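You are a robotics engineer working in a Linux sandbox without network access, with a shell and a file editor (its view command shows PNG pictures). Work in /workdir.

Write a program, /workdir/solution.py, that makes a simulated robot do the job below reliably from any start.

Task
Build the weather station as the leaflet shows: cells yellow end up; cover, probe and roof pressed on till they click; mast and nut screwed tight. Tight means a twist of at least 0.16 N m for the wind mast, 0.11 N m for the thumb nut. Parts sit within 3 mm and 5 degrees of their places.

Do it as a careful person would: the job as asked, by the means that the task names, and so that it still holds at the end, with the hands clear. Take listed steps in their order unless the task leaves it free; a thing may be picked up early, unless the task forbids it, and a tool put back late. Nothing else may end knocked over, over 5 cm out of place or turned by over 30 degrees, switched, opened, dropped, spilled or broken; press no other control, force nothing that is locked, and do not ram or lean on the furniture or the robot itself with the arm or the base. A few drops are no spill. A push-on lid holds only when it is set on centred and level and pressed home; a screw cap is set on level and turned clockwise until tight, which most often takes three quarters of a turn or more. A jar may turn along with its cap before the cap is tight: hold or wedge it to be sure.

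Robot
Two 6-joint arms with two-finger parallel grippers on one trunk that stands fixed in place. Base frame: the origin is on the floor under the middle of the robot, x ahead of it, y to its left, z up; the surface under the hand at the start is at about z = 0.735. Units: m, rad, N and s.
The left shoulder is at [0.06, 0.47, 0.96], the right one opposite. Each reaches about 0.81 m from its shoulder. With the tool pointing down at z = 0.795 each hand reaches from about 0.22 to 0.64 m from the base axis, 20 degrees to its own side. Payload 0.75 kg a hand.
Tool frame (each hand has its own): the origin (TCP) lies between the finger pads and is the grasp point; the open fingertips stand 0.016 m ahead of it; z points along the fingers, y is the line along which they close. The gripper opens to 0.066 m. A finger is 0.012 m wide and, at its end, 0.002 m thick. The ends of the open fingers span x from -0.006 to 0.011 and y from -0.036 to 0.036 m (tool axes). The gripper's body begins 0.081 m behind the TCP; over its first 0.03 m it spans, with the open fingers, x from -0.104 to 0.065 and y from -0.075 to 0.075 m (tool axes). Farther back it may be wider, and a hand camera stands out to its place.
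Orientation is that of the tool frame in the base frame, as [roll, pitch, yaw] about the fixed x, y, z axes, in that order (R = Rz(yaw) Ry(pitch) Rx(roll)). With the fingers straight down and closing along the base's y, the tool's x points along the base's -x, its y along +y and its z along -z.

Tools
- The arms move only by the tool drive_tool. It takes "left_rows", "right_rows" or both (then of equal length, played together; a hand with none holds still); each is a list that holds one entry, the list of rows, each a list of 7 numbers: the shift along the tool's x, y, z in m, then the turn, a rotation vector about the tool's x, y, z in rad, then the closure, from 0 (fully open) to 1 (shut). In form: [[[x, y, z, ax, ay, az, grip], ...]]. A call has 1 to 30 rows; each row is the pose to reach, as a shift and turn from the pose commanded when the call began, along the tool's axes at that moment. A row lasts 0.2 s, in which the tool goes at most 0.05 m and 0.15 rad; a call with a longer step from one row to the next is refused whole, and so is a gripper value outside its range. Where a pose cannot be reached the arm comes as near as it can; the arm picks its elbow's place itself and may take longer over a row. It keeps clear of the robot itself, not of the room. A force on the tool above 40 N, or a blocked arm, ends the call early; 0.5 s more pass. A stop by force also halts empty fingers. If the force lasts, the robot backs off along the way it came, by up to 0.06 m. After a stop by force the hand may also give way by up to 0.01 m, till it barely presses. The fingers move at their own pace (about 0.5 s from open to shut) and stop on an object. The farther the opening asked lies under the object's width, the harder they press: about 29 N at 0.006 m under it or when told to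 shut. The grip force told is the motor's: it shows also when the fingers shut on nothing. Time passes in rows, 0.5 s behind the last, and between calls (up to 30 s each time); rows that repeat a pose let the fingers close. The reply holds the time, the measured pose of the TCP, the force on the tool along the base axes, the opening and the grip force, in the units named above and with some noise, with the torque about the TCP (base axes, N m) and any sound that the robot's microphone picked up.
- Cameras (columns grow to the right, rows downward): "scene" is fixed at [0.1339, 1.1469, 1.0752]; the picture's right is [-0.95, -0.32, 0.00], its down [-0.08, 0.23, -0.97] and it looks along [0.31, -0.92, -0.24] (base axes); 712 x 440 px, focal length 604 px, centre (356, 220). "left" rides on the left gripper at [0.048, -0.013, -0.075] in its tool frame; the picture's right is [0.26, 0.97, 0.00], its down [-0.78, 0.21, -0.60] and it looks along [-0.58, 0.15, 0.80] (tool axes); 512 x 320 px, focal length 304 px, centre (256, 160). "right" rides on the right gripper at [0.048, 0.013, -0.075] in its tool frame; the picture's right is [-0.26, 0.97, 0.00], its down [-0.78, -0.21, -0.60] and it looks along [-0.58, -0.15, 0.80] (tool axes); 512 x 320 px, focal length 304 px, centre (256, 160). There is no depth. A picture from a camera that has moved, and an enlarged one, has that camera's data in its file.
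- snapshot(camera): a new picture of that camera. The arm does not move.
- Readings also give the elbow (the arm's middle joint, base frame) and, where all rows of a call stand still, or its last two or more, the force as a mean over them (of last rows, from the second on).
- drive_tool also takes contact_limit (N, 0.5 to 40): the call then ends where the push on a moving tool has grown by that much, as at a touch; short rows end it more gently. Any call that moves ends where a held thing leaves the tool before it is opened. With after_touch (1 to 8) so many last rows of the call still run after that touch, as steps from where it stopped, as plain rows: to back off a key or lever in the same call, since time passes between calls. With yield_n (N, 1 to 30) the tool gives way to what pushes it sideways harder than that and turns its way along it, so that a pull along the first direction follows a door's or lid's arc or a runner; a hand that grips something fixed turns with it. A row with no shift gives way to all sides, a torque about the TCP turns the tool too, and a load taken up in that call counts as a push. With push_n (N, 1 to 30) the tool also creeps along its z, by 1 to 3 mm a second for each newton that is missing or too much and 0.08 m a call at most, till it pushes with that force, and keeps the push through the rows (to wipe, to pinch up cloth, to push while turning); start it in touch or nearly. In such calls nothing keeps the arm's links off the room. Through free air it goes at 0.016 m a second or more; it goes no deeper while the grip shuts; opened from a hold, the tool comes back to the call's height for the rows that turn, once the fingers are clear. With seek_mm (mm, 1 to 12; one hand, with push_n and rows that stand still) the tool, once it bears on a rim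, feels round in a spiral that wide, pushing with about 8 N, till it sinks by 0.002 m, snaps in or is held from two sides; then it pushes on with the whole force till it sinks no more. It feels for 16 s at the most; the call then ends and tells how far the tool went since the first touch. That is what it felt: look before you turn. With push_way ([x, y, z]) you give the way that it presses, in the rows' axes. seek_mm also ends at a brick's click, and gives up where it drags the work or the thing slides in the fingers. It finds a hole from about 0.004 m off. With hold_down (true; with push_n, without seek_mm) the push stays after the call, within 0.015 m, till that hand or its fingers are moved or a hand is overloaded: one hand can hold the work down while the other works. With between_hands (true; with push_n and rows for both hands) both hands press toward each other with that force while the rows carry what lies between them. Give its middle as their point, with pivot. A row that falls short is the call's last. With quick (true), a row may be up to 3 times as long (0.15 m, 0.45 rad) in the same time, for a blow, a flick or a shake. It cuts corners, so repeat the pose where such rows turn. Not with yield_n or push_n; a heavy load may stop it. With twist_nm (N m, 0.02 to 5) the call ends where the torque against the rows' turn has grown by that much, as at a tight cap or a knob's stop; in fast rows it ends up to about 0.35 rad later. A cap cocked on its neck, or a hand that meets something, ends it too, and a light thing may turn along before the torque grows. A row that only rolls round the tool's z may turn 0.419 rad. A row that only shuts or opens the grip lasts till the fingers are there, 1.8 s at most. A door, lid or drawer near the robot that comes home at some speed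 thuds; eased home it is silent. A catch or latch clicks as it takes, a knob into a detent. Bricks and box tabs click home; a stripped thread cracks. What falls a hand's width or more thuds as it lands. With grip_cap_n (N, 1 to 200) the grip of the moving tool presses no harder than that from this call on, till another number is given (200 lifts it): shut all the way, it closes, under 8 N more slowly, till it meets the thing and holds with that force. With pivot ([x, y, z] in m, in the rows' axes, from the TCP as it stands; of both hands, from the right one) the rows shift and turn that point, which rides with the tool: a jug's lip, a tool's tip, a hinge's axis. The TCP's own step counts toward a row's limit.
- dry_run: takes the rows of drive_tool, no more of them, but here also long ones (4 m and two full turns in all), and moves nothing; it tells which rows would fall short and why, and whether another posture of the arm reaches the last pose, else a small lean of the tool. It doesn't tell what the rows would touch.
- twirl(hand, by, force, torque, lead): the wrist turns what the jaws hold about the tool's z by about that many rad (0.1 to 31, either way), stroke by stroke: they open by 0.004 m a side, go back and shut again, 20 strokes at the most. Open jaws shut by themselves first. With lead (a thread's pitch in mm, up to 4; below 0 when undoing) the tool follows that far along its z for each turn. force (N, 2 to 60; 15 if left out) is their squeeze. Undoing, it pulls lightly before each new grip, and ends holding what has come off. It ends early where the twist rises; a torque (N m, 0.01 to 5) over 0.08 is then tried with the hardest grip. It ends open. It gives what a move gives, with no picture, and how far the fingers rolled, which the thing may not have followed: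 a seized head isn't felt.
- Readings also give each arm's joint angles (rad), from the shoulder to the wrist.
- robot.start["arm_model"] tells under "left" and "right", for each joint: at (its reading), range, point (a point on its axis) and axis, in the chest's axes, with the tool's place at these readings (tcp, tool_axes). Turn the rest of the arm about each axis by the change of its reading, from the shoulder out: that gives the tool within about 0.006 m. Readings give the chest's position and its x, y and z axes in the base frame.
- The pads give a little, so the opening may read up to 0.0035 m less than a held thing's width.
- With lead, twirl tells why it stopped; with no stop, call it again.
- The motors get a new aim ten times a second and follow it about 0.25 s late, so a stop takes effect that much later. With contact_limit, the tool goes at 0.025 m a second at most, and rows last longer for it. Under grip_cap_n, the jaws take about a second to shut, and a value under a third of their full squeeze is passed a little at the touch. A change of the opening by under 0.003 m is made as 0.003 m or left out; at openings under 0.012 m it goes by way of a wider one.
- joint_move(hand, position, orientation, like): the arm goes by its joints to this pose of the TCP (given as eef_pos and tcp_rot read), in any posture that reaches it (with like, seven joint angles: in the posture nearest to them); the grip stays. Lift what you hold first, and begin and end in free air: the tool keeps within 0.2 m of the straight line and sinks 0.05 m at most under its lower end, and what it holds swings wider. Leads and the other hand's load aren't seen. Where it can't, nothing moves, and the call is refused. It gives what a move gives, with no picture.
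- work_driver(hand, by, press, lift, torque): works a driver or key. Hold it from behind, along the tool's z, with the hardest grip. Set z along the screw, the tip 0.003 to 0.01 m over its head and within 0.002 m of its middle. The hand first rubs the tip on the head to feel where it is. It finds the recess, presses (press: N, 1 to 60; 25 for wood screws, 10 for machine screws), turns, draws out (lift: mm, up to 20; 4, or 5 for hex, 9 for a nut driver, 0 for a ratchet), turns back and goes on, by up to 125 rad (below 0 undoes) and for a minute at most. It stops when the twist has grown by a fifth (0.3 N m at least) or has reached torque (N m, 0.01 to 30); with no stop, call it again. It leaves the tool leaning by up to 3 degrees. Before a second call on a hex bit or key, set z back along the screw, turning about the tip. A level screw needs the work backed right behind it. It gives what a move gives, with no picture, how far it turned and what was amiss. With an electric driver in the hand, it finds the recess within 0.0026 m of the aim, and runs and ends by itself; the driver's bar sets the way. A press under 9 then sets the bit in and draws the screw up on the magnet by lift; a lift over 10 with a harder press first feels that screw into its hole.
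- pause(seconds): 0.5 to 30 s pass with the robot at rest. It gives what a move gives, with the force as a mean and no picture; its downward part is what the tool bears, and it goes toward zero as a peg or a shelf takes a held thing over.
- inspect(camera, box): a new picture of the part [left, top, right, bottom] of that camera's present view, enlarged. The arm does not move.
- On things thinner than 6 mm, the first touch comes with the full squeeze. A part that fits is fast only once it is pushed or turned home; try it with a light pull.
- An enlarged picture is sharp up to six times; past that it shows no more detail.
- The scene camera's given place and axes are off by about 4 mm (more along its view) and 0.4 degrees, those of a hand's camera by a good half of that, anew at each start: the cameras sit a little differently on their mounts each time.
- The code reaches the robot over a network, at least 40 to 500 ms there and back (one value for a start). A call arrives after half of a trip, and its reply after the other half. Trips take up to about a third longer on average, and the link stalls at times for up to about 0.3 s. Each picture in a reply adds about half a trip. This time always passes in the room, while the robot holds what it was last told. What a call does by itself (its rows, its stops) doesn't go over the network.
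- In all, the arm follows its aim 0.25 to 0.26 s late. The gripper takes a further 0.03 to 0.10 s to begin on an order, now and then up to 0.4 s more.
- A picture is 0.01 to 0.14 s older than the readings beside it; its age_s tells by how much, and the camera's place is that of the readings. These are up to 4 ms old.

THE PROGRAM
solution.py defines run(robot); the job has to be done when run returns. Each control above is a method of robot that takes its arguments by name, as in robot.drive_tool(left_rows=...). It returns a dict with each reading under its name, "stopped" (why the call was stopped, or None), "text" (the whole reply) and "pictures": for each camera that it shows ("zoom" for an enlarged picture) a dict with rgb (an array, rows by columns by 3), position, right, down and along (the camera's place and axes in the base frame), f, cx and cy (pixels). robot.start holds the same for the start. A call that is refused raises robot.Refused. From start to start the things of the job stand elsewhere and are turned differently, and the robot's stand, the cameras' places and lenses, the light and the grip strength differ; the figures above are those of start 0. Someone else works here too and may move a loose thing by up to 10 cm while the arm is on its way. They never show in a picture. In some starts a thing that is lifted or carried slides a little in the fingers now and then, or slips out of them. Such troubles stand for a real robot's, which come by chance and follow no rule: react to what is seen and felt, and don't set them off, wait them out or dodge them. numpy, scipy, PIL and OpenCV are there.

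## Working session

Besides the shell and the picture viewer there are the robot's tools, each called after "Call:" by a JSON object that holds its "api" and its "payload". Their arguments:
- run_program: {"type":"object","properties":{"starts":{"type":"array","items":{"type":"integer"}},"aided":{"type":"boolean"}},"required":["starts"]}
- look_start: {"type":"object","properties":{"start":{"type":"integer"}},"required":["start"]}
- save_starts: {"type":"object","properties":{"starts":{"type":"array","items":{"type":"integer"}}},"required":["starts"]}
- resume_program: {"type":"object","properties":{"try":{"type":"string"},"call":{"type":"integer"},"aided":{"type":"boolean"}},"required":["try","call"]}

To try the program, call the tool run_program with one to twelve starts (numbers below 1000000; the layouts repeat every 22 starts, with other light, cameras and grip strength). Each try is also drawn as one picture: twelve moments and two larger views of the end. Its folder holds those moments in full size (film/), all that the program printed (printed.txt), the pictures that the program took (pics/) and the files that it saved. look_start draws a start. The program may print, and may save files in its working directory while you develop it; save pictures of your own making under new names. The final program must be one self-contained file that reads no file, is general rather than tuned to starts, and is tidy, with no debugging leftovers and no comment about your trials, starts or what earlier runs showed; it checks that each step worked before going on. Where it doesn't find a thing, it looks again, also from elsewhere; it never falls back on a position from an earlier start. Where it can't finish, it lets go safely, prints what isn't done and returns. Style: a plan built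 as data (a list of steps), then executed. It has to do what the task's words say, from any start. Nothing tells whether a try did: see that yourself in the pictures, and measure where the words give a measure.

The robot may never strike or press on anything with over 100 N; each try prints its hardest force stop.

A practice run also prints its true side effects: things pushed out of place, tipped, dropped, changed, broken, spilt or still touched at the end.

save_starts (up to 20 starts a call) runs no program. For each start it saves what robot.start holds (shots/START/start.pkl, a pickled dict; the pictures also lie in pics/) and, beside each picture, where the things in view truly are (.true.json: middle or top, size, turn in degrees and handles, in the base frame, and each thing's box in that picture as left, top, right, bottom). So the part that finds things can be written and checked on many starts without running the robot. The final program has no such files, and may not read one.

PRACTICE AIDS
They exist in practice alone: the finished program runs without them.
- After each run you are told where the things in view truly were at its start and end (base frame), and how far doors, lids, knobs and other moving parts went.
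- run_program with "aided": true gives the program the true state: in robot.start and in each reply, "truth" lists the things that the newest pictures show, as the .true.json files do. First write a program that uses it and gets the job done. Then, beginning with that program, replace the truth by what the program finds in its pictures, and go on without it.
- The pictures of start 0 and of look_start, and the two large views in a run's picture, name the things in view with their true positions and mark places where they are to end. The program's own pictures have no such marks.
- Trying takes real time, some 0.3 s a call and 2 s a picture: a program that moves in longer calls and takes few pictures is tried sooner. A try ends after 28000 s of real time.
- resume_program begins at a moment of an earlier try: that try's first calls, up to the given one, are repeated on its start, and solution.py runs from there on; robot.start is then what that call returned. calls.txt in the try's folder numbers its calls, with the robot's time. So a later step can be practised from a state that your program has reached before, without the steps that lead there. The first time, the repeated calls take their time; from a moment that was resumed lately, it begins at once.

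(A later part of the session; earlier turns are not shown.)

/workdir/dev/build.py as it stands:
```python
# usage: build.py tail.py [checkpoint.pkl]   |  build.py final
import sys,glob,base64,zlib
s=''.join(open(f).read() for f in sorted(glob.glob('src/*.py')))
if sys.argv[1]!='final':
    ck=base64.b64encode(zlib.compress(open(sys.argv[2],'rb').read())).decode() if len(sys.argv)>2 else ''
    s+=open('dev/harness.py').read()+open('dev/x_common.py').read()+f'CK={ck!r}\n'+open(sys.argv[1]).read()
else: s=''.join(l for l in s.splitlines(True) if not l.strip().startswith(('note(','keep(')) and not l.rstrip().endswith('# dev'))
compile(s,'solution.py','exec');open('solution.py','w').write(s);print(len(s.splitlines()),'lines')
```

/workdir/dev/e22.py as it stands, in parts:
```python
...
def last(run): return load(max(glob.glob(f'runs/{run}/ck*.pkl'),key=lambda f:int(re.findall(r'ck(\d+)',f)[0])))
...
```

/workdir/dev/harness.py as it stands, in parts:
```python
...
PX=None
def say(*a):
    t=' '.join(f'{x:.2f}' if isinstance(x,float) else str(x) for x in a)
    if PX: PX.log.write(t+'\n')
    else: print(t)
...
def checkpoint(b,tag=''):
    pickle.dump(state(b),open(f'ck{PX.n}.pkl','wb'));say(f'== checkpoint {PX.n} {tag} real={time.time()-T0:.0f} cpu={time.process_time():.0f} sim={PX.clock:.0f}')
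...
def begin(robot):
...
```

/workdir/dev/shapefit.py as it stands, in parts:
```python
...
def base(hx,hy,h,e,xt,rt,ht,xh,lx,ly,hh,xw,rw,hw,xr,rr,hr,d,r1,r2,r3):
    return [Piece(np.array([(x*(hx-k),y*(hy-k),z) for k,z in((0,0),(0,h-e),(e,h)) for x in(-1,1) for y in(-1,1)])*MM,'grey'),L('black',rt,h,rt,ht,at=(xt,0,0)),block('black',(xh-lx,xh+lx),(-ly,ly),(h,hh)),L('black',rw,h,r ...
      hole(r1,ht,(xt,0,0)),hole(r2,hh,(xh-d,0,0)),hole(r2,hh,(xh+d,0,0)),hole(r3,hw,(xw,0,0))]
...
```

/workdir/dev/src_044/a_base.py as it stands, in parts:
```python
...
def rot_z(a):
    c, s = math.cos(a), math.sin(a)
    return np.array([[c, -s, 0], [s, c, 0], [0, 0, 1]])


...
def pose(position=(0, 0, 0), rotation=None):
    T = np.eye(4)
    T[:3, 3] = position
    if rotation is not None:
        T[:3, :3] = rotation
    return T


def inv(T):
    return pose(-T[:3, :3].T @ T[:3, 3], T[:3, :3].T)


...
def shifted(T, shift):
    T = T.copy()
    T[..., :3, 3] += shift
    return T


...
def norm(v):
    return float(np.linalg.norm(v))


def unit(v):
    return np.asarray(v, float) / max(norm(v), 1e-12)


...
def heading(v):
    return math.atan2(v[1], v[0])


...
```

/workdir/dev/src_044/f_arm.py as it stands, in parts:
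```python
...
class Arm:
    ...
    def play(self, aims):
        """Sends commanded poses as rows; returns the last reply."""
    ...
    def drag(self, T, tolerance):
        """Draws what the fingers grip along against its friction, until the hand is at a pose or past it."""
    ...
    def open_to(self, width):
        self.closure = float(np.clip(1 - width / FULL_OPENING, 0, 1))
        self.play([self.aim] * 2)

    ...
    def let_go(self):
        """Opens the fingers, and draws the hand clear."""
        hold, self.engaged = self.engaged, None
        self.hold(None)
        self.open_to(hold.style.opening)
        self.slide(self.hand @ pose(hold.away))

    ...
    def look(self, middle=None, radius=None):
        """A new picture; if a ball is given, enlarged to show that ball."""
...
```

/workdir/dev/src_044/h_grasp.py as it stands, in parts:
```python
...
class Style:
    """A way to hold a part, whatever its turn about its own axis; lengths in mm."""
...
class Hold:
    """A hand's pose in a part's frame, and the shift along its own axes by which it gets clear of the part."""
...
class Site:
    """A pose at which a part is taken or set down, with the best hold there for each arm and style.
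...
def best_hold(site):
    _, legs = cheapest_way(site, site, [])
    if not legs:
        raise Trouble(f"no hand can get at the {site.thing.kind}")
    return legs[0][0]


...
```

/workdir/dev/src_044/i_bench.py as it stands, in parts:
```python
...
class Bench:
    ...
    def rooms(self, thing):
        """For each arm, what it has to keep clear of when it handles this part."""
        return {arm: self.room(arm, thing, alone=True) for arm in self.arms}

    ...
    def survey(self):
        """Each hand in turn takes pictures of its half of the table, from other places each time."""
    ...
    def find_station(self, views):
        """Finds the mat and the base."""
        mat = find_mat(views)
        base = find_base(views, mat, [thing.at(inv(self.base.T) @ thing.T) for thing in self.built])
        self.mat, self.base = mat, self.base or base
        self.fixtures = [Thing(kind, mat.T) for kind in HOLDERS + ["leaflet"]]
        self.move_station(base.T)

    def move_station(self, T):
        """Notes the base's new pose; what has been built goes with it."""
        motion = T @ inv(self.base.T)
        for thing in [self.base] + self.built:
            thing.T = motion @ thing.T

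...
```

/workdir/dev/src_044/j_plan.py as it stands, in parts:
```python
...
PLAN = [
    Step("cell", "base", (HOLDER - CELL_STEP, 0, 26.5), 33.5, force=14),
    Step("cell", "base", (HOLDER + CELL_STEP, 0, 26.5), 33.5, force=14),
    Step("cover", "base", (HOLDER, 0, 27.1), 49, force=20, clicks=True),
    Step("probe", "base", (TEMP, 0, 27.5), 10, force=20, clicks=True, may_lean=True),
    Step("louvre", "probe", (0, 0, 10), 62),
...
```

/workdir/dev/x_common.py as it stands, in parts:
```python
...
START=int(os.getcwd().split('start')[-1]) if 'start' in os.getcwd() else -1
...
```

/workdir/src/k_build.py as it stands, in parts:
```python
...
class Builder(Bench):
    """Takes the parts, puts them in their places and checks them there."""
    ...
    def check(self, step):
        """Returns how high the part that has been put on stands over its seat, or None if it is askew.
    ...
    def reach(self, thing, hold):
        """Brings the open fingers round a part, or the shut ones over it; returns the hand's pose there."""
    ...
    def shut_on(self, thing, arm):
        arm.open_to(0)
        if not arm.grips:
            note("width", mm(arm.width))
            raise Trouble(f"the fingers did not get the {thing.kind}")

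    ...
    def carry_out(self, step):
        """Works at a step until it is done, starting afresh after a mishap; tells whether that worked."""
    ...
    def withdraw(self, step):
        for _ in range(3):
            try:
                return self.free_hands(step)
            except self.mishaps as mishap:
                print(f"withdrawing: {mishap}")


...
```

```bash
cd /workdir && for s in 66 67 68 69 72 73 75 78 81 82 83 84; do echo "== $s clicks: $(grep -c 'heard.*snap\|heard.*click' runs/044_start$s/log.txt) other: $(grep 'heard' runs/044_start$s/log.txt | grep -v 'snap\|click' | cut -c1-80 | tr '\n' ';')"; python3 - $s <<'E'
import sys,re
out=[]
for l in open(f'runs/044_start{sys.argv[1]}/log.txt'):
    if l.startswith('wind'): out.append([l.split('[')[0][5:].strip()])
    m=re.match(r'\s+STROKE (\d+) (FIRM)? a=(-?\d+) (-?[\d.]+)',l)
    if m: out[-1].append((int(m[3]),float(m[4])))
for o in out: print('  ',o[0],len(o)-1,'strokes',round(sum(a for a,_ in o[1:])/360,1),'turns; last',[t for _,t in o[1:]][-5:])
E
done
```

```text
== 66 clicks: 3 other: 
   mast left 20.00 75.00 -75.00 11 strokes -4.6 turns; last [0.05, 0.03, 0.06, 0.19, 0.23]
   mast collar left 66.00 12.00 -15.00 10 strokes -0.7 turns; last [0.46, 0.07, 0.04, 0.32, 0.33]
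   nut left 20.00 60.00 -60.00 19 strokes -6.3 turns; last [-0.01, 0.06, 0.07, 0.44, 0.41]
== 67 clicks: 3 other: 
   mast left 35.00 63.00 -63.00 13 strokes -4.5 turns; last [0.03, 0.09, 0.05, 0.22, 0.24]
   mast collar left 66.00 12.00 -15.00 2 strokes -0.1 turns; last [0.31, 0.36]
   nut left 44.00 60.00 -60.00 19 strokes -6.3 turns; last [0.07, 0.02, 0.03, 0.3, 0.24]
== 68 clicks: 3 other: 
   mast left 28.00 63.00 -63.00 13 strokes -4.5 turns; last [0.04, 0.07, 0.09, 0.24, 0.34]
   mast collar left 66.00 15.00 -15.00 2 strokes -0.2 turns; last [0.37, 0.34]
   nut left 40.00 63.00 -63.00 18 strokes -6.3 turns; last [0.0, 0.02, -0.05, 0.17, 0.37]
== 69 clicks: 3 other: 
   mast left 40.00 51.00 -51.00 15 strokes -4.3 turns; last [0.02, 0.1, 0.01, 0.22, 0.13]
   mast collar left 66.00 9.00 -12.00 19 strokes -1.1 turns; last [0.12, 0.14, 0.23, 0.12, 0.23]
   nut left 48.00 48.00 -51.00 23 strokes -6.3 turns; last [0.01, 0.0, 0.0, 0.3, 0.3]
== 72 clicks: 3 other: 
   mast left 40.00 48.00 -48.00 21 strokes -5.6 turns; last [0.15, 0.12, 0.09, 0.09, 0.17]
   mast collar left 61.00 9.00 -9.00 2 strokes -0.1 turns; last [0.31, 0.34]
   nut left 48.00 48.00 -48.00 24 strokes -6.4 turns; last [-0.06, -0.23, 0.14, 0.19, 0.62]
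== 73 clicks: 3 other: 
   mast left 40.00 54.00 -54.00 16 strokes -4.8 turns; last [-0.07, -0.25, 0.07, 0.15, 0.17]
   mast collar left 66.00 9.00 -12.00 2 strokes -0.1 turns; last [0.37, 0.38]
   nut left 44.00 48.00 -48.00 23 strokes -6.1 turns; last [0.06, 0.04, 0.0, 0.15, 0.36]
== 75 clicks: 3 other: 
   mast left 40.00 60.00 -60.00 13 strokes -4.3 turns; last [0.02, 0.01, -0.02, 0.2, 0.32]
   mast collar left 61.00 12.00 -12.00 3 strokes -0.2 turns; last [0.18, 0.2, 0.21]
   nut left 44.00 57.00 -57.00 20 strokes -6.3 turns; last [0.07, 0.05, 0.02, 0.36, 0.38]
== 78 clicks: 3 other: 
   mast left 40.00 45.00 -45.00 17 strokes -4.2 turns; last [0.05, 0.06, 0.06, 0.17, 0.16]
   mast collar left 61.00 9.00 -9.00 4 strokes -0.2 turns; last [0.06, 0.04, 0.26, 0.24]
   nut left 48.00 48.00 -48.00 23 strokes -6.1 turns; last [0.07, -0.01, 0.03, 0.22, 0.25]
== 81 clicks: 3 other: 
   mast left 44.00 30.00 -30.00 25 strokes -4.2 turns; last [0.03, -0.11, 0.04, 0.22, 0.28]
   mast collar left 61.00 3.00 -6.00 2 strokes -0.0 turns; last [0.28, 0.34]
   nut left 51.00 33.00 -33.00 33 strokes -6.1 turns; last [-0.02, 0.01, 0.05, 0.27, 0.2]
== 82 clicks: 3 other: 
   mast right 40.00 33.00 -33.00 23 strokes -4.2 turns; last [0.01, 0.0, 0.07, 0.21, 0.16]
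   mast collar right 66.00 9.00 -9.00 2 strokes -0.1 turns; last [0.28, 0.27]
   nut right 51.00 39.00 -39.00 29 strokes -6.3 turns; last [-0.01, -0.02, 0.1, 0.21, 0.24]
== 83 clicks: 3 other: 
   mast left 40.00 45.00 -45.00 20 strokes -5.0 turns; last [0.14, 0.09, 0.12, 0.24, 0.28]
   mast collar left 61.00 9.00 -9.00 3 strokes -0.1 turns; last [0.18, 0.38, 0.32]
   nut left 48.00 48.00 -48.00 23 strokes -6.1 turns; last [0.04, 0.04, 0.02, 0.19, 0.24]
== 84 clicks: 3 other: 
   mast left 40.00 48.00 -48.00 16 strokes -4.3 turns; last [-0.18, 0.06, 0.06, 0.25, 0.18]
   mast collar left 61.00 9.00 -9.00 2 strokes -0.1 turns; last [0.3, 0.28]
   nut left 48.00 51.00 -51.00 22 strokes -6.2 turns; last [0.03, 0.0, 0.01, 0.21, 0.22]
```

View /workdir/runs/044_start72/film.png

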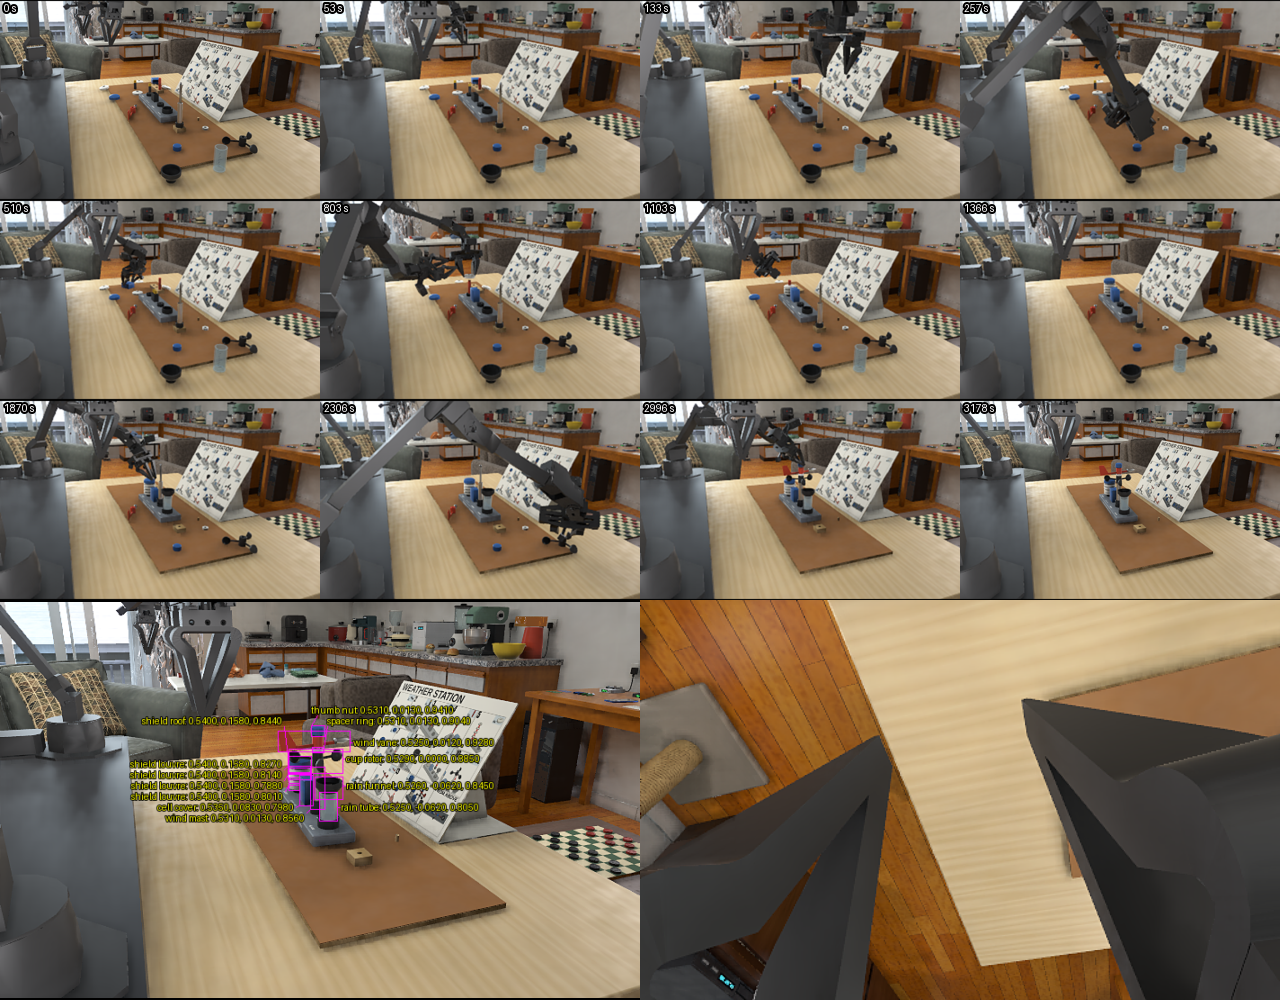

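```bash
cd /workdir && for s in 69 75 66; do echo == $s; awk '/^wind mast collar/{p=1} /^check/{p=0} p' runs/044_start$s/log.txt | grep -vE "swoop|  low|trials|sight|track" | cut -c1-150; done; cat dev/t_twist.py | head -50
```

```text
== 69
wind mast collar left 66.00 9.00 -12.00 [0. 0. 0.]
pre (0.92, 46) 0.64 [ 0.7 -0.7  0.1]mm [ 0. -0. -0.]deg
  idle [-1.1 -0.5 -1.1] 0.34 [1.5 1.  0.5]
  idle [ 1.   0.2 -0.5] 0.40 [-0.1  0.4  0.4]
  idle [-0.8 -0.7  0.2] 0.35 [-0.9 -0.2  0.5]
  STROKE 1  a=-21 0.11 miss [ 0.7 -0.1  0.3] end [ 1.9 -0.  -0.2] 26.40 at [0.8 1.8 0. ]
  STROKE 2  a=-21 0.06 miss [ 0.5 -0.3 -0.2] end [ 1.6  0.  -0.3] 26.40 at [0.6 1.7 0.1]
  STROKE 3 FIRM a=-21 0.20 miss [-0.1 -1.1  0.1] end [ 1.9 -0.1  0. ] 26.40 at [0.7 1.1 0.4]
  STROKE 4  a=-21 0.11 miss [-0.8  0.7 -0.5] end [ 2.2  0.1 -0.1] 26.40 at [0.8 1.5 0.1]
  STROKE 5  a=-21 0.07 miss [0.5 0.3 0.4] end [ 1.7  0.4 -0.4] 26.40 at [0.6 1.2 0.2]
  STROKE 6  a=-21 0.10 miss [ 0.9 -0.1  0.2] end [ 2.4 -0.1 -0.3] 26.40 at [0.3 0.7 0.2]
  STROKE 7 FIRM a=-21 0.27 miss [-0.1 -0.2 -0.8] end [ 1.5 -0.   0.1] 26.40 at [0.3 0.4 0.2]
  STROKE 8  a=-21 0.13 miss [-0.   0.4  0.6] end [ 1.9  0.1 -0.4] 26.80 at [0.5 0.4 0.1]
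  STROKE 9  a=-21 0.06 miss [ 0.7 -0.2 -0.6] end [ 1.8  0.2 -0.4] 26.40 at [0.5 0.4 0.1]
  STROKE 10  a=-21 0.08 miss [-0.1 -0.1  0.1] end [ 1.7  0.4 -0.5] 26.40 at [0.4 0.4 0.2]
  STROKE 11  a=-21 0.08 miss [0.6 0.1 1. ] end [ 2.3 -0.  -0.3] 26.40 at [0.5 0.1 0.1]
  STROKE 12  a=-21 0.05 miss [ 0.4  0.1 -0.9] end [ 1.8 -0.1 -0.5] 26.40 at [ 0.4 -0.2  0.1]
  STROKE 13  a=-21 0.15 miss [-0.1  0.1  0.1] end [ 1.9  0.3 -0.4] 26.40 at [ 0.3 -0.3  0.2]
  STROKE 14 FIRM a=-21 0.25 miss [-1.4 -0.5 -0.7] end [ 1.5  0.  -0.2] 26.40 at [0.2 0.1 0.3]
  STROKE 15  a=-21 0.12 miss [0.9 0.1 1.1] end [ 1.9  0.  -0.6] 26.40 at [ 0.4 -0.7 -0.2]
  STROKE 16  a=-21 0.14 miss [ 0.6  0.6 -0.6] end [ 2.1  0.  -0.1] 26.40 at [ 0.6 -0.9  0.1]
  STROKE 17 FIRM a=-21 0.23 miss [ 0.1 -0.7  1.3] end [ 2.3  0.  -0.3] 26.80 at [ 0.4 -1.   0.1]
  STROKE 18  a=-21 0.12 miss [ 0.3  0.6 -0.5] end [ 1.6  0.1 -0.3] 26.40 at [ 0.9 -0.9  0.1]
  STROKE 19 FIRM a=-21 0.23 miss [-0.2 -0.6 -0.3] end [ 2.1  0.1 -0.2] 26.40 at [ 0.4 -1.1  0.2]
== 75
wind mast collar left 61.00 12.00 -12.00 [0. 0. 0.]
pre (0.8, 40) 0.70 [-0.4  1.2 -0. ]mm [-0.  0.  0.]deg
  idle [-0.2 -3.   0.6] 0.37 [1.7 0.7 0.9]
  idle [ 0.3  0.1 -0.6] 0.36 [0.5 0.2 1.3]
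  idle [-1.  -1.1 -1. ] 0.35 [ 0.5  0.2 -0.2]
  STROKE 1  a=-24 0.18 miss [ 0.9  0.2 -0.7] end [ 0.1 -0.2 -0.3] 26.60 at [-1.4 -0.9 -0.1]
  STROKE 2 FIRM a=-24 0.20 miss [ 1.2 -1.  -0. ] end [ 1.  -0.3 -0.3] 26.60 at [-1.9 -1.6 -0.1]
  STROKE 3 FIRM a=-24 0.21 miss [0.1 0.7 0.6] end [-0.1 -0.1 -0.2] 26.60 at [-1.5 -2.1  0.1]
== 66
wind mast collar left 66.00 12.00 -15.00 [0. 0. 0.]
pre (0.9019607843137255, 46) 0.80 [-0.5  0.9  0.4]mm [0.1 0.  0. ]deg
  idle [ 0.1 -0.8 -0.3] 0.30 [3.4 1.2 2.2]
  idle [ 0.  -1.9 -0.1] 0.29 [ 1.2 -0.1  1.9]
  idle [-0.3  1.   0.3] 0.26 [0.7 0.2 1. ]
  STROKE 1  a=-27 0.13 miss [-0.6 -0.7 -0.4] end [ 0.2 -0.5  0. ] 26.80 at [-1.2 -0.7  0.9]
  STROKE 2 FIRM a=-27 0.41 miss [ 1.6  1.2 -0.5] end [ 0.5 -0.1 -0.2] 26.60 at [-1.  -1.8  0.8]
  STROKE 3  a=-27 0.00 miss [ 0.5 -1.2  0.4] end [ 0.4 -0.2  0.2] 26.80 at [-1.6 -2.2  0.9]
  STROKE 4  a=-27 0.11 miss [0.3 0.7 0.2] end [ 0.2 -0.7  0.4] 26.60 at [-1.6 -2.   0.9]
  STROKE 5  a=-27 0.08 miss [ 0.  -0.  -0.5] end [ 0.5 -0.4 -0.1] 26.40 at [-1.7 -2.9  1. ]
  STROKE 6 FIRM a=-26 0.46 miss [ 1.9 -0.  -0.1] end [ 0.6 -0.  -0.2] 26.60 at [-1.8 -4.2  1. ]
  STROKE 7  a=-27 0.07 miss [-0.2 -0.1 -0.3] end [ 1.2 -0.5 -0.2] 26.40 at [-2.  -3.9  0.8]
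  STROKE 8  a=-27 0.04 miss [ 0.2 -0.8  0. ] end [ 1.2 -0.3 -0.1] 26.40 at [-2.3 -4.   0.8]
  STROKE 9 FIRM a=-27 0.32 miss [-0.4  0.7 -0.3] end [ 1.1 -0.4 -0. ] 26.60 at [-2.5 -3.9  0.8]
  STROKE 10 FIRM a=-27 0.33 miss [ 0.7 -0.9  0.7] end [ 0.4 -0.4 -0.1] 26.60 at [-2.8 -4.4  0.8]
def xwind(self,step,spot,levels,most):
    thing, height = self.placed, max(self.offset(step, self.placed)[2], 0)
    hold, back, forth = widest_sweep(Site(thing.at(self.squared(step, thing, 0.0)), self.rooms(thing), spot=spot))
    note("wind", spot, hold.arm.name, hold.style.tilt / DEG, back / DEG, forth / DEG, mm(height))
    thing.T = self.squared(step, thing, height)
    self.park(hold.arm)
    arm, hand = hold.arm, self.reach(thing, hold)
    axis, share = apply(hand, PAD), (back - forth) / (2 * math.pi)
    biases={back:arm.bias,forth:arm.bias}
    def swing_to(end,T,free,**o):
        arm.bias=biases[end]
        try: arm.orbit(T,axis,end,free,**o);stop=False
        except Trouble as t: stop=True
        biases[end]=arm.bias
        off=(apply(arm.hand,PAD)-apply(T,PAD))@rot_z(arm.q[0])
        return stop,f'a={rotvec(arm.hand[:3,:3]@T[:3,:3].T)[2]/DEG:.0f} off {mm(off)} Mz {arm.torque[2]:.2f} F {np.round(arm.force@rot_z(arm.q[0]))} w {mm(arm.width)}'
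    for end in (back,forth)*3: note('  idle',*swing_to(end,hand,True,**(dict(twist_nm=.05) if end==forth and 0 else {})))
    k=0;fails=0
    for stroke in range(most):
        now = shifted(hand, -UP * min(stroke * share * PITCH, max(height-1*MM,0)))
        _,t1=swing_to(back,now,True)
        self.shut_on(thing, arm)
        stop,t2=swing_to(forth,shifted(now,-.5*MM*UP),False,twist_nm=levels[k])
        note('  STROKE',stroke,levels[k],'STOP' if stop else '',t2,'| back',t1[:32])
        arm.open_to(hold.style.opening)
        if stop:
            old=arm.read;arm.rebase();note('     rebase hop',d6(old,arm.read));k+=1;fails=0
        elif k: fails+=1
        if k==len(levels) or fails==2: break
    swing_to(0.0 if 0 else back,now,True);arm.orbit(now, axis, 0.0)
    arm.let_go()
    thing.T = self.squared(step, thing, 0.0)
def run(robot):
    b=begin(robot)
    try:
        b.take_stock(WANT)
        for step,plan in((PLAN[11],(('mast',(.06,.06,.09,.12,.16,.2,.25),24),('mast collar',(.12,.16,.2,.25,.3,.36),8))),(PLAN[15],(('nut',(.06,.06,.09,.12,.16,.2,.25),34),))):
            say('#### step',step.part);b.placed=None
            b.put_on(step);b.check(step);checkpoint(b,'on '+step.part)
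            for spot,levels,most in plan:
                xwind(b,step,spot,levels,most);b.fast=True;b.check(step)
        b.withdraw(step)
    except Exception: say(traceback.format_exc());print(traceback.format_exc()[-300:])
```

```bash
cd /workdir && export OMP_NUM_THREADS=1 OPENBLAS_NUM_THREADS=1 && cat > dev/t_undo.py <<'E'
def yaws():
    tr=PX.last.get('truth') or []
    return {t['name'].split()[-1]:(t['yaw'],t['centre'][2]) for t in tr if t['name'].split()[-1] in('mast','nut')}
_sight=Builder.sight
def _s(self,arm): _sight(self,arm);say('  YAW',yaws(),'grip',PX.last.get(arm.name+'_grip_force'))
Builder.sight=_s
_shut=Builder.shut_on
def _sh(self,t,arm): _shut(self,t,arm);say('  gripforce',PX.last.get(arm.name+'_grip_force'))
Builder.shut_on=_sh
def roll_test(b,thing,spot,ways):
    arm=b.arms[0];site=Site(thing,b.rooms(thing),spot=spot,rise=.005)
    st=[s for s in site.styles if s.tilt==0 and s.roll==0 and s.along is None][0]
    if spot=='mast': st=Style(0,0,18,88,None)
    hand=pose(thing.T[:3,3],rot_z(heading(thing.T[:3,3]-arm.shoulder)))@st.grip
    hold=Hold(0,arm,st,inv(thing.T)@hand,np.array([0,0,-.03 if spot=='nut' else -.1]))
    b.placed=thing;b.reach(thing,hold)
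    def rolls(way,n):
        out=[]
        for k in range(n):
            T=arm.aim@pose(rotation=rot_z(way*.03));arm.play([T,T]);out.append(arm.torque[2])
        return np.array(out)
    for way in(1,-1,-1,1): say('IDLE',way,rolls(way,5))
    for way in ways:
        b.shut_on(thing,arm);arm.look();y0=yaws();r=rolls(way,14);arm.look();say('ROLL',thing.kind,'cw' if way>0 else 'ccw',r,y0,yaws())
        arm.open_to(st.opening);rolls(-way*4.667,3)
    arm.let_go()
def run(robot):
    b=begin(robot)
    try:
        b.make_room=lambda:False
        steps=[PLAN[11]]+[PLAN[15]]*(START>=44)
        for step in steps: say('#### step',step.part);assert b.carry_out(step)
        b.withdraw(step);mast=b.built[0];b.placed=mast
        hold=best_hold(Site(mast,{b.arms[0]:b.rooms(mast)[b.arms[0]]},spot='mast collar',rise=.005));arm=hold.arm
        d=(arm.shoulder-mast.T[:3,3])*[1,1,0];d=unit(d)*(norm(d)-.52)
        b.reach(mast,hold);b.shut_on(mast,arm);arm.drag(shifted(arm.hand,d),.004);b.move_station(shifted(b.base.T,d));arm.let_go();b.withdraw(step)
        b.find_station(b.survey());b.loose=[];b.placed=b.built[-1];b.check(step);checkpoint(b,'dragged')
        roll_test(b,b.placed,b.placed.kind,(-1,-1,1,1,1,-1))
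        b.withdraw(step)
    except Exception: say(traceback.format_exc());print(traceback.format_exc()[-300:])
E
python3 dev/build.py dev/t_undo.py
```

```text
2659 lines
```

Call:
{"api": "run_program", "payload": {"starts": [0,1,2,66,67,75], "aided": true}}

```text
start 0: the program ran to its end; ended at 989 s after 560 calls; force stops 0; side effects: none; picture: runs/045_start0/film.png
truly, at the start (base frame, m): penlight cell middle [0.611, 0.104, 0.769], turned 56.0 degrees; penlight cell middle [0.583, 0.55, 0.769], turned -136.0 degrees; shield louvre middle [0.386, 0.139, 0.75], turned 74.0 degrees; shield louvre middle [0.378, 0.513, 0.748], turned 134.0 degrees; shield louvre middle [0.437, 0.35, 0.75], turned -40.0 degrees; shield louvre middle [0.49, 0.538, 0.75], turned -93.0 degrees; rain tube middle [0.448, 0.035, 0.779], turned -173.0 degrees; rain funnel middle [0.408, -0.314, 0.751], turned 87.0 degrees; cup rotor middle [0.675, -0.259, 0.759], turned 128.0 degrees; spacer ring middle [0.54, -0.285, 0.745], turned -169.0 degrees; wind vane middle [0.645, -0.026, 0.764], turned -90.0 degrees; cell cover middle [0.548, 0.616, 0.754], turned -40.0 degrees; temperature probe middle [0.63, 0.365, 0.786], turned -90.0 degrees; shield roof middle [0.557, 0.361, 0.753], turned 121.0 degrees; wind mast middle [0.54, -0.075, 0.834], turned -90.0 degrees; thumb nut middle [0.396, -0.06, 0.752], turned 40.0 degrees
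truly, at the end (base frame, m): penlight cell middle [0.611, 0.105, 0.769], turned 56.0 degrees; penlight cell middle [0.583, 0.551, 0.769], turned -136.0 degrees; shield louvre middle [0.385, 0.14, 0.749], turned 75.0 degrees; shield louvre middle [0.378, 0.514, 0.748], turned 134.0 degrees; shield louvre middle [0.437, 0.351, 0.75], turned -40.0 degrees; shield louvre middle [0.49, 0.539, 0.75], turned -93.0 degrees; rain tube middle [0.398, 0.051, 0.779], turned -118.0 degrees; rain funnel middle [0.408, -0.314, 0.751], turned 87.0 degrees; cup rotor middle [0.675, -0.259, 0.759], turned 128.0 degrees; spacer ring middle [0.54, -0.286, 0.744], turned -165.0 degrees; wind vane middle [0.645, -0.025, 0.764], turned -90.0 degrees; cell cover middle [0.548, 0.618, 0.753], turned -39.0 degrees; temperature probe middle [0.63, 0.366, 0.786], turned -90.0 degrees; shield roof middle [0.557, 0.362, 0.753], turned 121.0 degrees; wind mast middle [0.476, 0.155, 0.856], turned -27.0 degrees; thumb nut middle [0.396, -0.059, 0.752], turned 40.0 degrees

start 1: the program ran to its end; ended at 1013 s after 536 calls; force stops 0; side effects: none; picture: runs/045_start1/film.png
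truly, at the start (base frame, m): penlight cell middle [0.395, 0.259, 0.769], turned 74.0 degrees; penlight cell middle [0.569, 0.558, 0.76], turned 159.0 degrees; shield louvre middle [0.416, 0.045, 0.75], turned 174.0 degrees; shield louvre middle [0.345, 0.44, 0.741], turned -166.0 degrees; shield louvre middle [0.645, 0.201, 0.75], turned -153.0 degrees; shield louvre middle [0.521, 0.35, 0.75], turned 7.0 degrees; rain tube middle [0.412, 0.208, 0.779], turned -162.0 degrees; rain funnel middle [0.404, -0.12, 0.76], turned -62.0 degrees; cup rotor middle [0.62, -0.267, 0.759], turned 93.0 degrees; spacer ring middle [0.571, -0.082, 0.748], turned 6.0 degrees; wind vane middle [0.567, -0.175, 0.764], turned -178.0 degrees; cell cover middle [0.65, 0.488, 0.758], turned 38.0 degrees; temperature probe middle [0.63, 0.315, 0.786], turned -90.0 degrees; shield roof middle [0.509, 0.484, 0.753], turned 59.0 degrees; wind mast middle [0.54, -0.125, 0.834], turned -90.0 degrees; thumb nut middle [0.404, -0.361, 0.743], turned -176.0 degrees
truly, at the end (base frame, m): penlight cell middle [0.395, 0.259, 0.769], turned 74.0 degrees; penlight cell middle [0.569, 0.558, 0.76], turned 159.0 degrees; shield louvre middle [0.374, 0.055, 0.747], turned -156.0 degrees; shield louvre middle [0.345, 0.44, 0.741], turned -166.0 degrees; shield louvre middle [0.645, 0.201, 0.75], turned -153.0 degrees; shield louvre middle [0.521, 0.35, 0.75], turned 7.0 degrees; rain tube middle [0.405, 0.21, 0.779], turned -158.0 degrees; rain funnel middle [0.404, -0.12, 0.76], turned -62.0 degrees; cup rotor middle [0.621, -0.267, 0.759], turned 93.0 degrees; spacer ring middle [0.571, -0.082, 0.748], turned 6.0 degrees; wind vane middle [0.567, -0.175, 0.764], turned -178.0 degrees; cell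 cover middle [0.65, 0.488, 0.758], turned 38.0 degrees; temperature probe middle [0.63, 0.315, 0.786], turned -90.0 degrees; shield roof middle [0.509, 0.484, 0.753], turned 59.0 degrees; wind mast middle [0.455, 0.132, 0.856], turned -120.0 degrees; thumb nut middle [0.404, -0.361, 0.743], turned -176.0 degrees

start 2: the program ran to its end; ended at 1074 s after 547 calls; force stops 0; side effects: none; picture: runs/045_start2/film.png
truly, at the start (base frame, m): penlight cell middle [0.688, 0.356, 0.769], turned -11.0 degrees; penlight cell middle [0.526, 0.564, 0.76], turned 20.0 degrees; shield louvre middle [0.436, 0.295, 0.75], turned -105.0 degrees; shield louvre middle [0.393, 0.416, 0.75], turned -166.0 degrees; shield louvre middle [0.435, 0.192, 0.75], turned -101.0 degrees; shield louvre middle [0.395, 0.113, 0.75], turned -8.0 degrees; rain tube middle [0.413, 0.005, 0.779], turned -129.0 degrees; rain funnel middle [0.474, -0.16, 0.76], turned -101.0 degrees; cup rotor middle [0.649, -0.34, 0.752], turned 10.0 degrees; spacer ring middle [0.49, -0.365, 0.739], turned 108.0 degrees; wind vane middle [0.615, -0.229, 0.764], turned -10.0 degrees; cell cover middle [0.582, 0.314, 0.758], turned 98.0 degrees; temperature probe middle [0.63, 0.315, 0.786], turned -90.0 degrees; shield roof middle [0.665, 0.54, 0.751], turned -112.0 degrees; wind mast middle [0.54, -0.125, 0.834], turned -90.0 degrees; thumb nut middle [0.51, -0.29, 0.752], turned 70.0 degrees
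truly, at the end (base frame, m): penlight cell middle [0.688, 0.356, 0.769], turned -11.0 degrees; penlight cell middle [0.526, 0.564, 0.76], turned 20.0 degrees; shield louvre middle [0.4, 0.311, 0.75], turned -79.0 degrees; shield louvre middle [0.393, 0.416, 0.75], turned -166.0 degrees; shield louvre middle [0.396, 0.199, 0.75], turned -77.0 degrees; shield louvre middle [0.392, 0.113, 0.75], turned -7.0 degrees; rain tube middle [0.399, 0.007, 0.779], turned -112.0 degrees; rain funnel middle [0.474, -0.16, 0.76], turned -100.0 degrees; cup rotor middle [0.649, -0.341, 0.752], turned 10.0 degrees; spacer ring middle [0.49, -0.365, 0.739], turned 108.0 degrees; wind vane middle [0.615, -0.229, 0.764], turned -10.0 degrees; cell cover middle [0.582, 0.314, 0.758], turned 98.0 degrees; temperature probe middle [0.63, 0.315, 0.786], turned -90.0 degrees; shield roof middle [0.666, 0.541, 0.751], turned -111.0 degrees; wind mast middle [0.462, 0.128, 0.856], turned -132.0 degrees; thumb nut middle [0.51, -0.29, 0.752], turned 70.0 degrees

start 66: the program ran to its end; ended at 1692 s after 731 calls; force stops 0; side effects: none; picture: runs/045_start66/film.png
truly, at the start (base frame, m): penlight cell middle [0.611, 0.104, 0.769], turned 56.0 degrees; penlight cell middle [0.583, 0.55, 0.769], turned -136.0 degrees; shield louvre middle [0.386, 0.139, 0.75], turned 74.0 degrees; shield louvre middle [0.378, 0.513, 0.748], turned 134.0 degrees; shield louvre middle [0.437, 0.35, 0.75], turned -40.0 degrees; shield louvre middle [0.49, 0.538, 0.75], turned -93.0 degrees; rain tube middle [0.448, 0.035, 0.779], turned -173.0 degrees; rain funnel middle [0.408, -0.314, 0.751], turned 87.0 degrees; cup rotor middle [0.675, -0.259, 0.759], turned 128.0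 degrees; spacer ring middle [0.54, -0.285, 0.745], turned -169.0 degrees; wind vane middle [0.645, -0.026, 0.764], turned -90.0 degrees; cell cover middle [0.548, 0.616, 0.754], turned -40.0 degrees; temperature probe middle [0.63, 0.365, 0.786], turned -90.0 degrees; shield roof middle [0.557, 0.361, 0.753], turned 121.0 degrees; wind mast middle [0.54, -0.075, 0.834], turned -90.0 degrees; thumb nut middle [0.396, -0.06, 0.752], turned 40.0 degrees
truly, at the end (base frame, m): penlight cell middle [0.611, 0.104, 0.769], turned 56.0 degrees; penlight cell middle [0.583, 0.55, 0.769], turned -136.0 degrees; shield louvre middle [0.385, 0.139, 0.749], turned 75.0 degrees; shield louvre middle [0.378, 0.513, 0.748], turned 134.0 degrees; shield louvre middle [0.427, 0.363, 0.75], turned -39.0 degrees; shield louvre middle [0.49, 0.538, 0.75], turned -93.0 degrees; rain tube middle [0.417, 0.044, 0.779], turned -143.0 degrees; rain funnel middle [0.408, -0.314, 0.751], turned 87.0 degrees; cup rotor middle [0.675, -0.259, 0.759], turned 128.0 degrees; spacer ring middle [0.54, -0.287, 0.744], turned -165.0 degrees; wind vane middle [0.645, -0.026, 0.764], turned -90.0 degrees; cell cover middle [0.545, 0.621, 0.749], turned -38.0 degrees; temperature probe middle [0.63, 0.365, 0.786], turned -90.0 degrees; shield roof middle [0.557, 0.361, 0.753], turned 121.0 degrees; wind mast middle [0.479, 0.157, 0.856], turned -117.0 degrees; thumb nut middle [0.479, 0.157, 0.942], turned 127.0 degrees

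start 67: the program ran to its end; ended at 1636 s after 804 calls; force stops 0; side effects: none; picture: runs/045_start67/film.png
truly, at the start (base frame, m): penlight cell middle [0.395, 0.259, 0.769], turned 74.0 degrees; penlight cell middle [0.569, 0.558, 0.76], turned 159.0 degrees; shield louvre middle [0.416, 0.045, 0.75], turned 174.0 degrees; shield louvre middle [0.345, 0.44, 0.741], turned -166.0 degrees; shield louvre middle [0.645, 0.201, 0.75], turned -153.0 degrees; shield louvre middle [0.521, 0.35, 0.75], turned 7.0 degrees; rain tube middle [0.412, 0.208, 0.779], turned -162.0 degrees; rain funnel middle [0.404, -0.12, 0.76], turned -62.0 degrees; cup rotor middle [0.62, -0.267, 0.759], turned 93.0 degrees; spacer ring middle [0.571, -0.082, 0.748], turned 6.0 degrees; wind vane middle [0.567, -0.175, 0.764], turned -178.0 degrees; cell cover middle [0.65, 0.488, 0.758], turned 38.0 degrees; temperature probe middle [0.63, 0.315, 0.786], turned -90.0 degrees; shield roof middle [0.509, 0.484, 0.753], turned 59.0 degrees; wind mast middle [0.54, -0.125, 0.834], turned -90.0 degrees; thumb nut middle [0.404, -0.361, 0.743], turned -176.0 degrees
truly, at the end (base frame, m): penlight cell middle [0.396, 0.259, 0.769], turned 74.0 degrees; penlight cell middle [0.569, 0.558, 0.76], turned 159.0 degrees; shield louvre middle [0.367, 0.059, 0.746], turned -145.0 degrees; shield louvre middle [0.345, 0.44, 0.741], turned -166.0 degrees; shield louvre middle [0.646, 0.201, 0.75], turned -153.0 degrees; shield louvre middle [0.522, 0.35, 0.75], turned 7.0 degrees; rain tube middle [0.406, 0.211, 0.779], turned -157.0 degrees; rain funnel middle [0.405, -0.12, 0.76], turned -62.0 degrees; cup rotor middle [0.621, -0.267, 0.759], turned 93.0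 degrees; spacer ring middle [0.572, -0.082, 0.748], turned 6.0 degrees; wind vane middle [0.568, -0.175, 0.764], turned -178.0 degrees; cell cover middle [0.651, 0.488, 0.758], turned 38.0 degrees; temperature probe middle [0.631, 0.315, 0.786], turned -90.0 degrees; shield roof middle [0.51, 0.484, 0.753], turned 59.0 degrees; wind mast middle [0.448, 0.12, 0.856], turned -32.0 degrees; thumb nut middle [0.448, 0.12, 0.942], turned 124.0 degrees
nut: the left arm fell short: stopped in row 18 (left hand): the held thing left the tool; the commanded pose is now the measured one

start 75: the program ran to its end; ended at 1664 s after 803 calls; force stops 0; side effects: none; picture: runs/045_start75/film.png
truly, at the start (base frame, m): penlight cell middle [0.594, 0.364, 0.769], turned -168.0 degrees; penlight cell middle [0.567, 0.556, 0.76], turned 43.0 degrees; shield louvre middle [0.401, 0.282, 0.75], turned 49.0 degrees; shield louvre middle [0.321, 0.447, 0.741], turned 107.0 degrees; shield louvre middle [0.626, 0.068, 0.75], turned -4.0 degrees; shield louvre middle [0.518, 0.402, 0.75], turned 46.0 degrees; rain tube middle [0.602, -0.362, 0.77], turned -51.0 degrees; rain funnel middle [0.632, -0.13, 0.76], turned 115.0 degrees; cup rotor middle [0.678, -0.239, 0.759], turned 80.0 degrees; spacer ring middle [0.459, -0.347, 0.739], turned 21.0 degrees; wind vane middle [0.417, 0.067, 0.764], turned 124.0 degrees; cell cover middle [0.678, 0.52, 0.758], turned -120.0 degrees; temperature probe middle [0.63, 0.315, 0.786], turned -90.0 degrees; shield roof middle [0.463, 0.522, 0.753], turned -156.0 degrees; wind mast middle [0.54, -0.125, 0.834], turned -90.0 degrees; thumb nut middle [0.469, -0.21, 0.752], turned -122.0 degrees
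truly, at the end (base frame, m): penlight cell middle [0.595, 0.364, 0.769], turned -168.0 degrees; penlight cell middle [0.567, 0.556, 0.76], turned 43.0 degrees; shield louvre middle [0.392, 0.283, 0.75], turned 43.0 degrees; shield louvre middle [0.321, 0.447, 0.741], turned 107.0 degrees; shield louvre middle [0.627, 0.068, 0.75], turned -4.0 degrees; shield louvre middle [0.519, 0.402, 0.75], turned 46.0 degrees; rain tube middle [0.602, -0.362, 0.77], turned -51.0 degrees; rain funnel middle [0.633, -0.13, 0.76], turned 115.0 degrees; cup rotor middle [0.679, -0.239, 0.759], turned 80.0 degrees; spacer ring middle [0.459, -0.347, 0.739], turned 21.0 degrees; wind vane middle [0.398, 0.072, 0.764], turned 93.0 degrees; cell cover middle [0.679, 0.52, 0.758], turned -120.0 degrees; temperature probe middle [0.631, 0.315, 0.786], turned -90.0 degrees; shield roof middle [0.464, 0.522, 0.753], turned -156.0 degrees; wind mast middle [0.454, 0.133, 0.856], turned -118.0 degrees; thumb nut middle [0.454, 0.133, 0.942], turned -30.0 degrees
nut: the nut is not where it was
```

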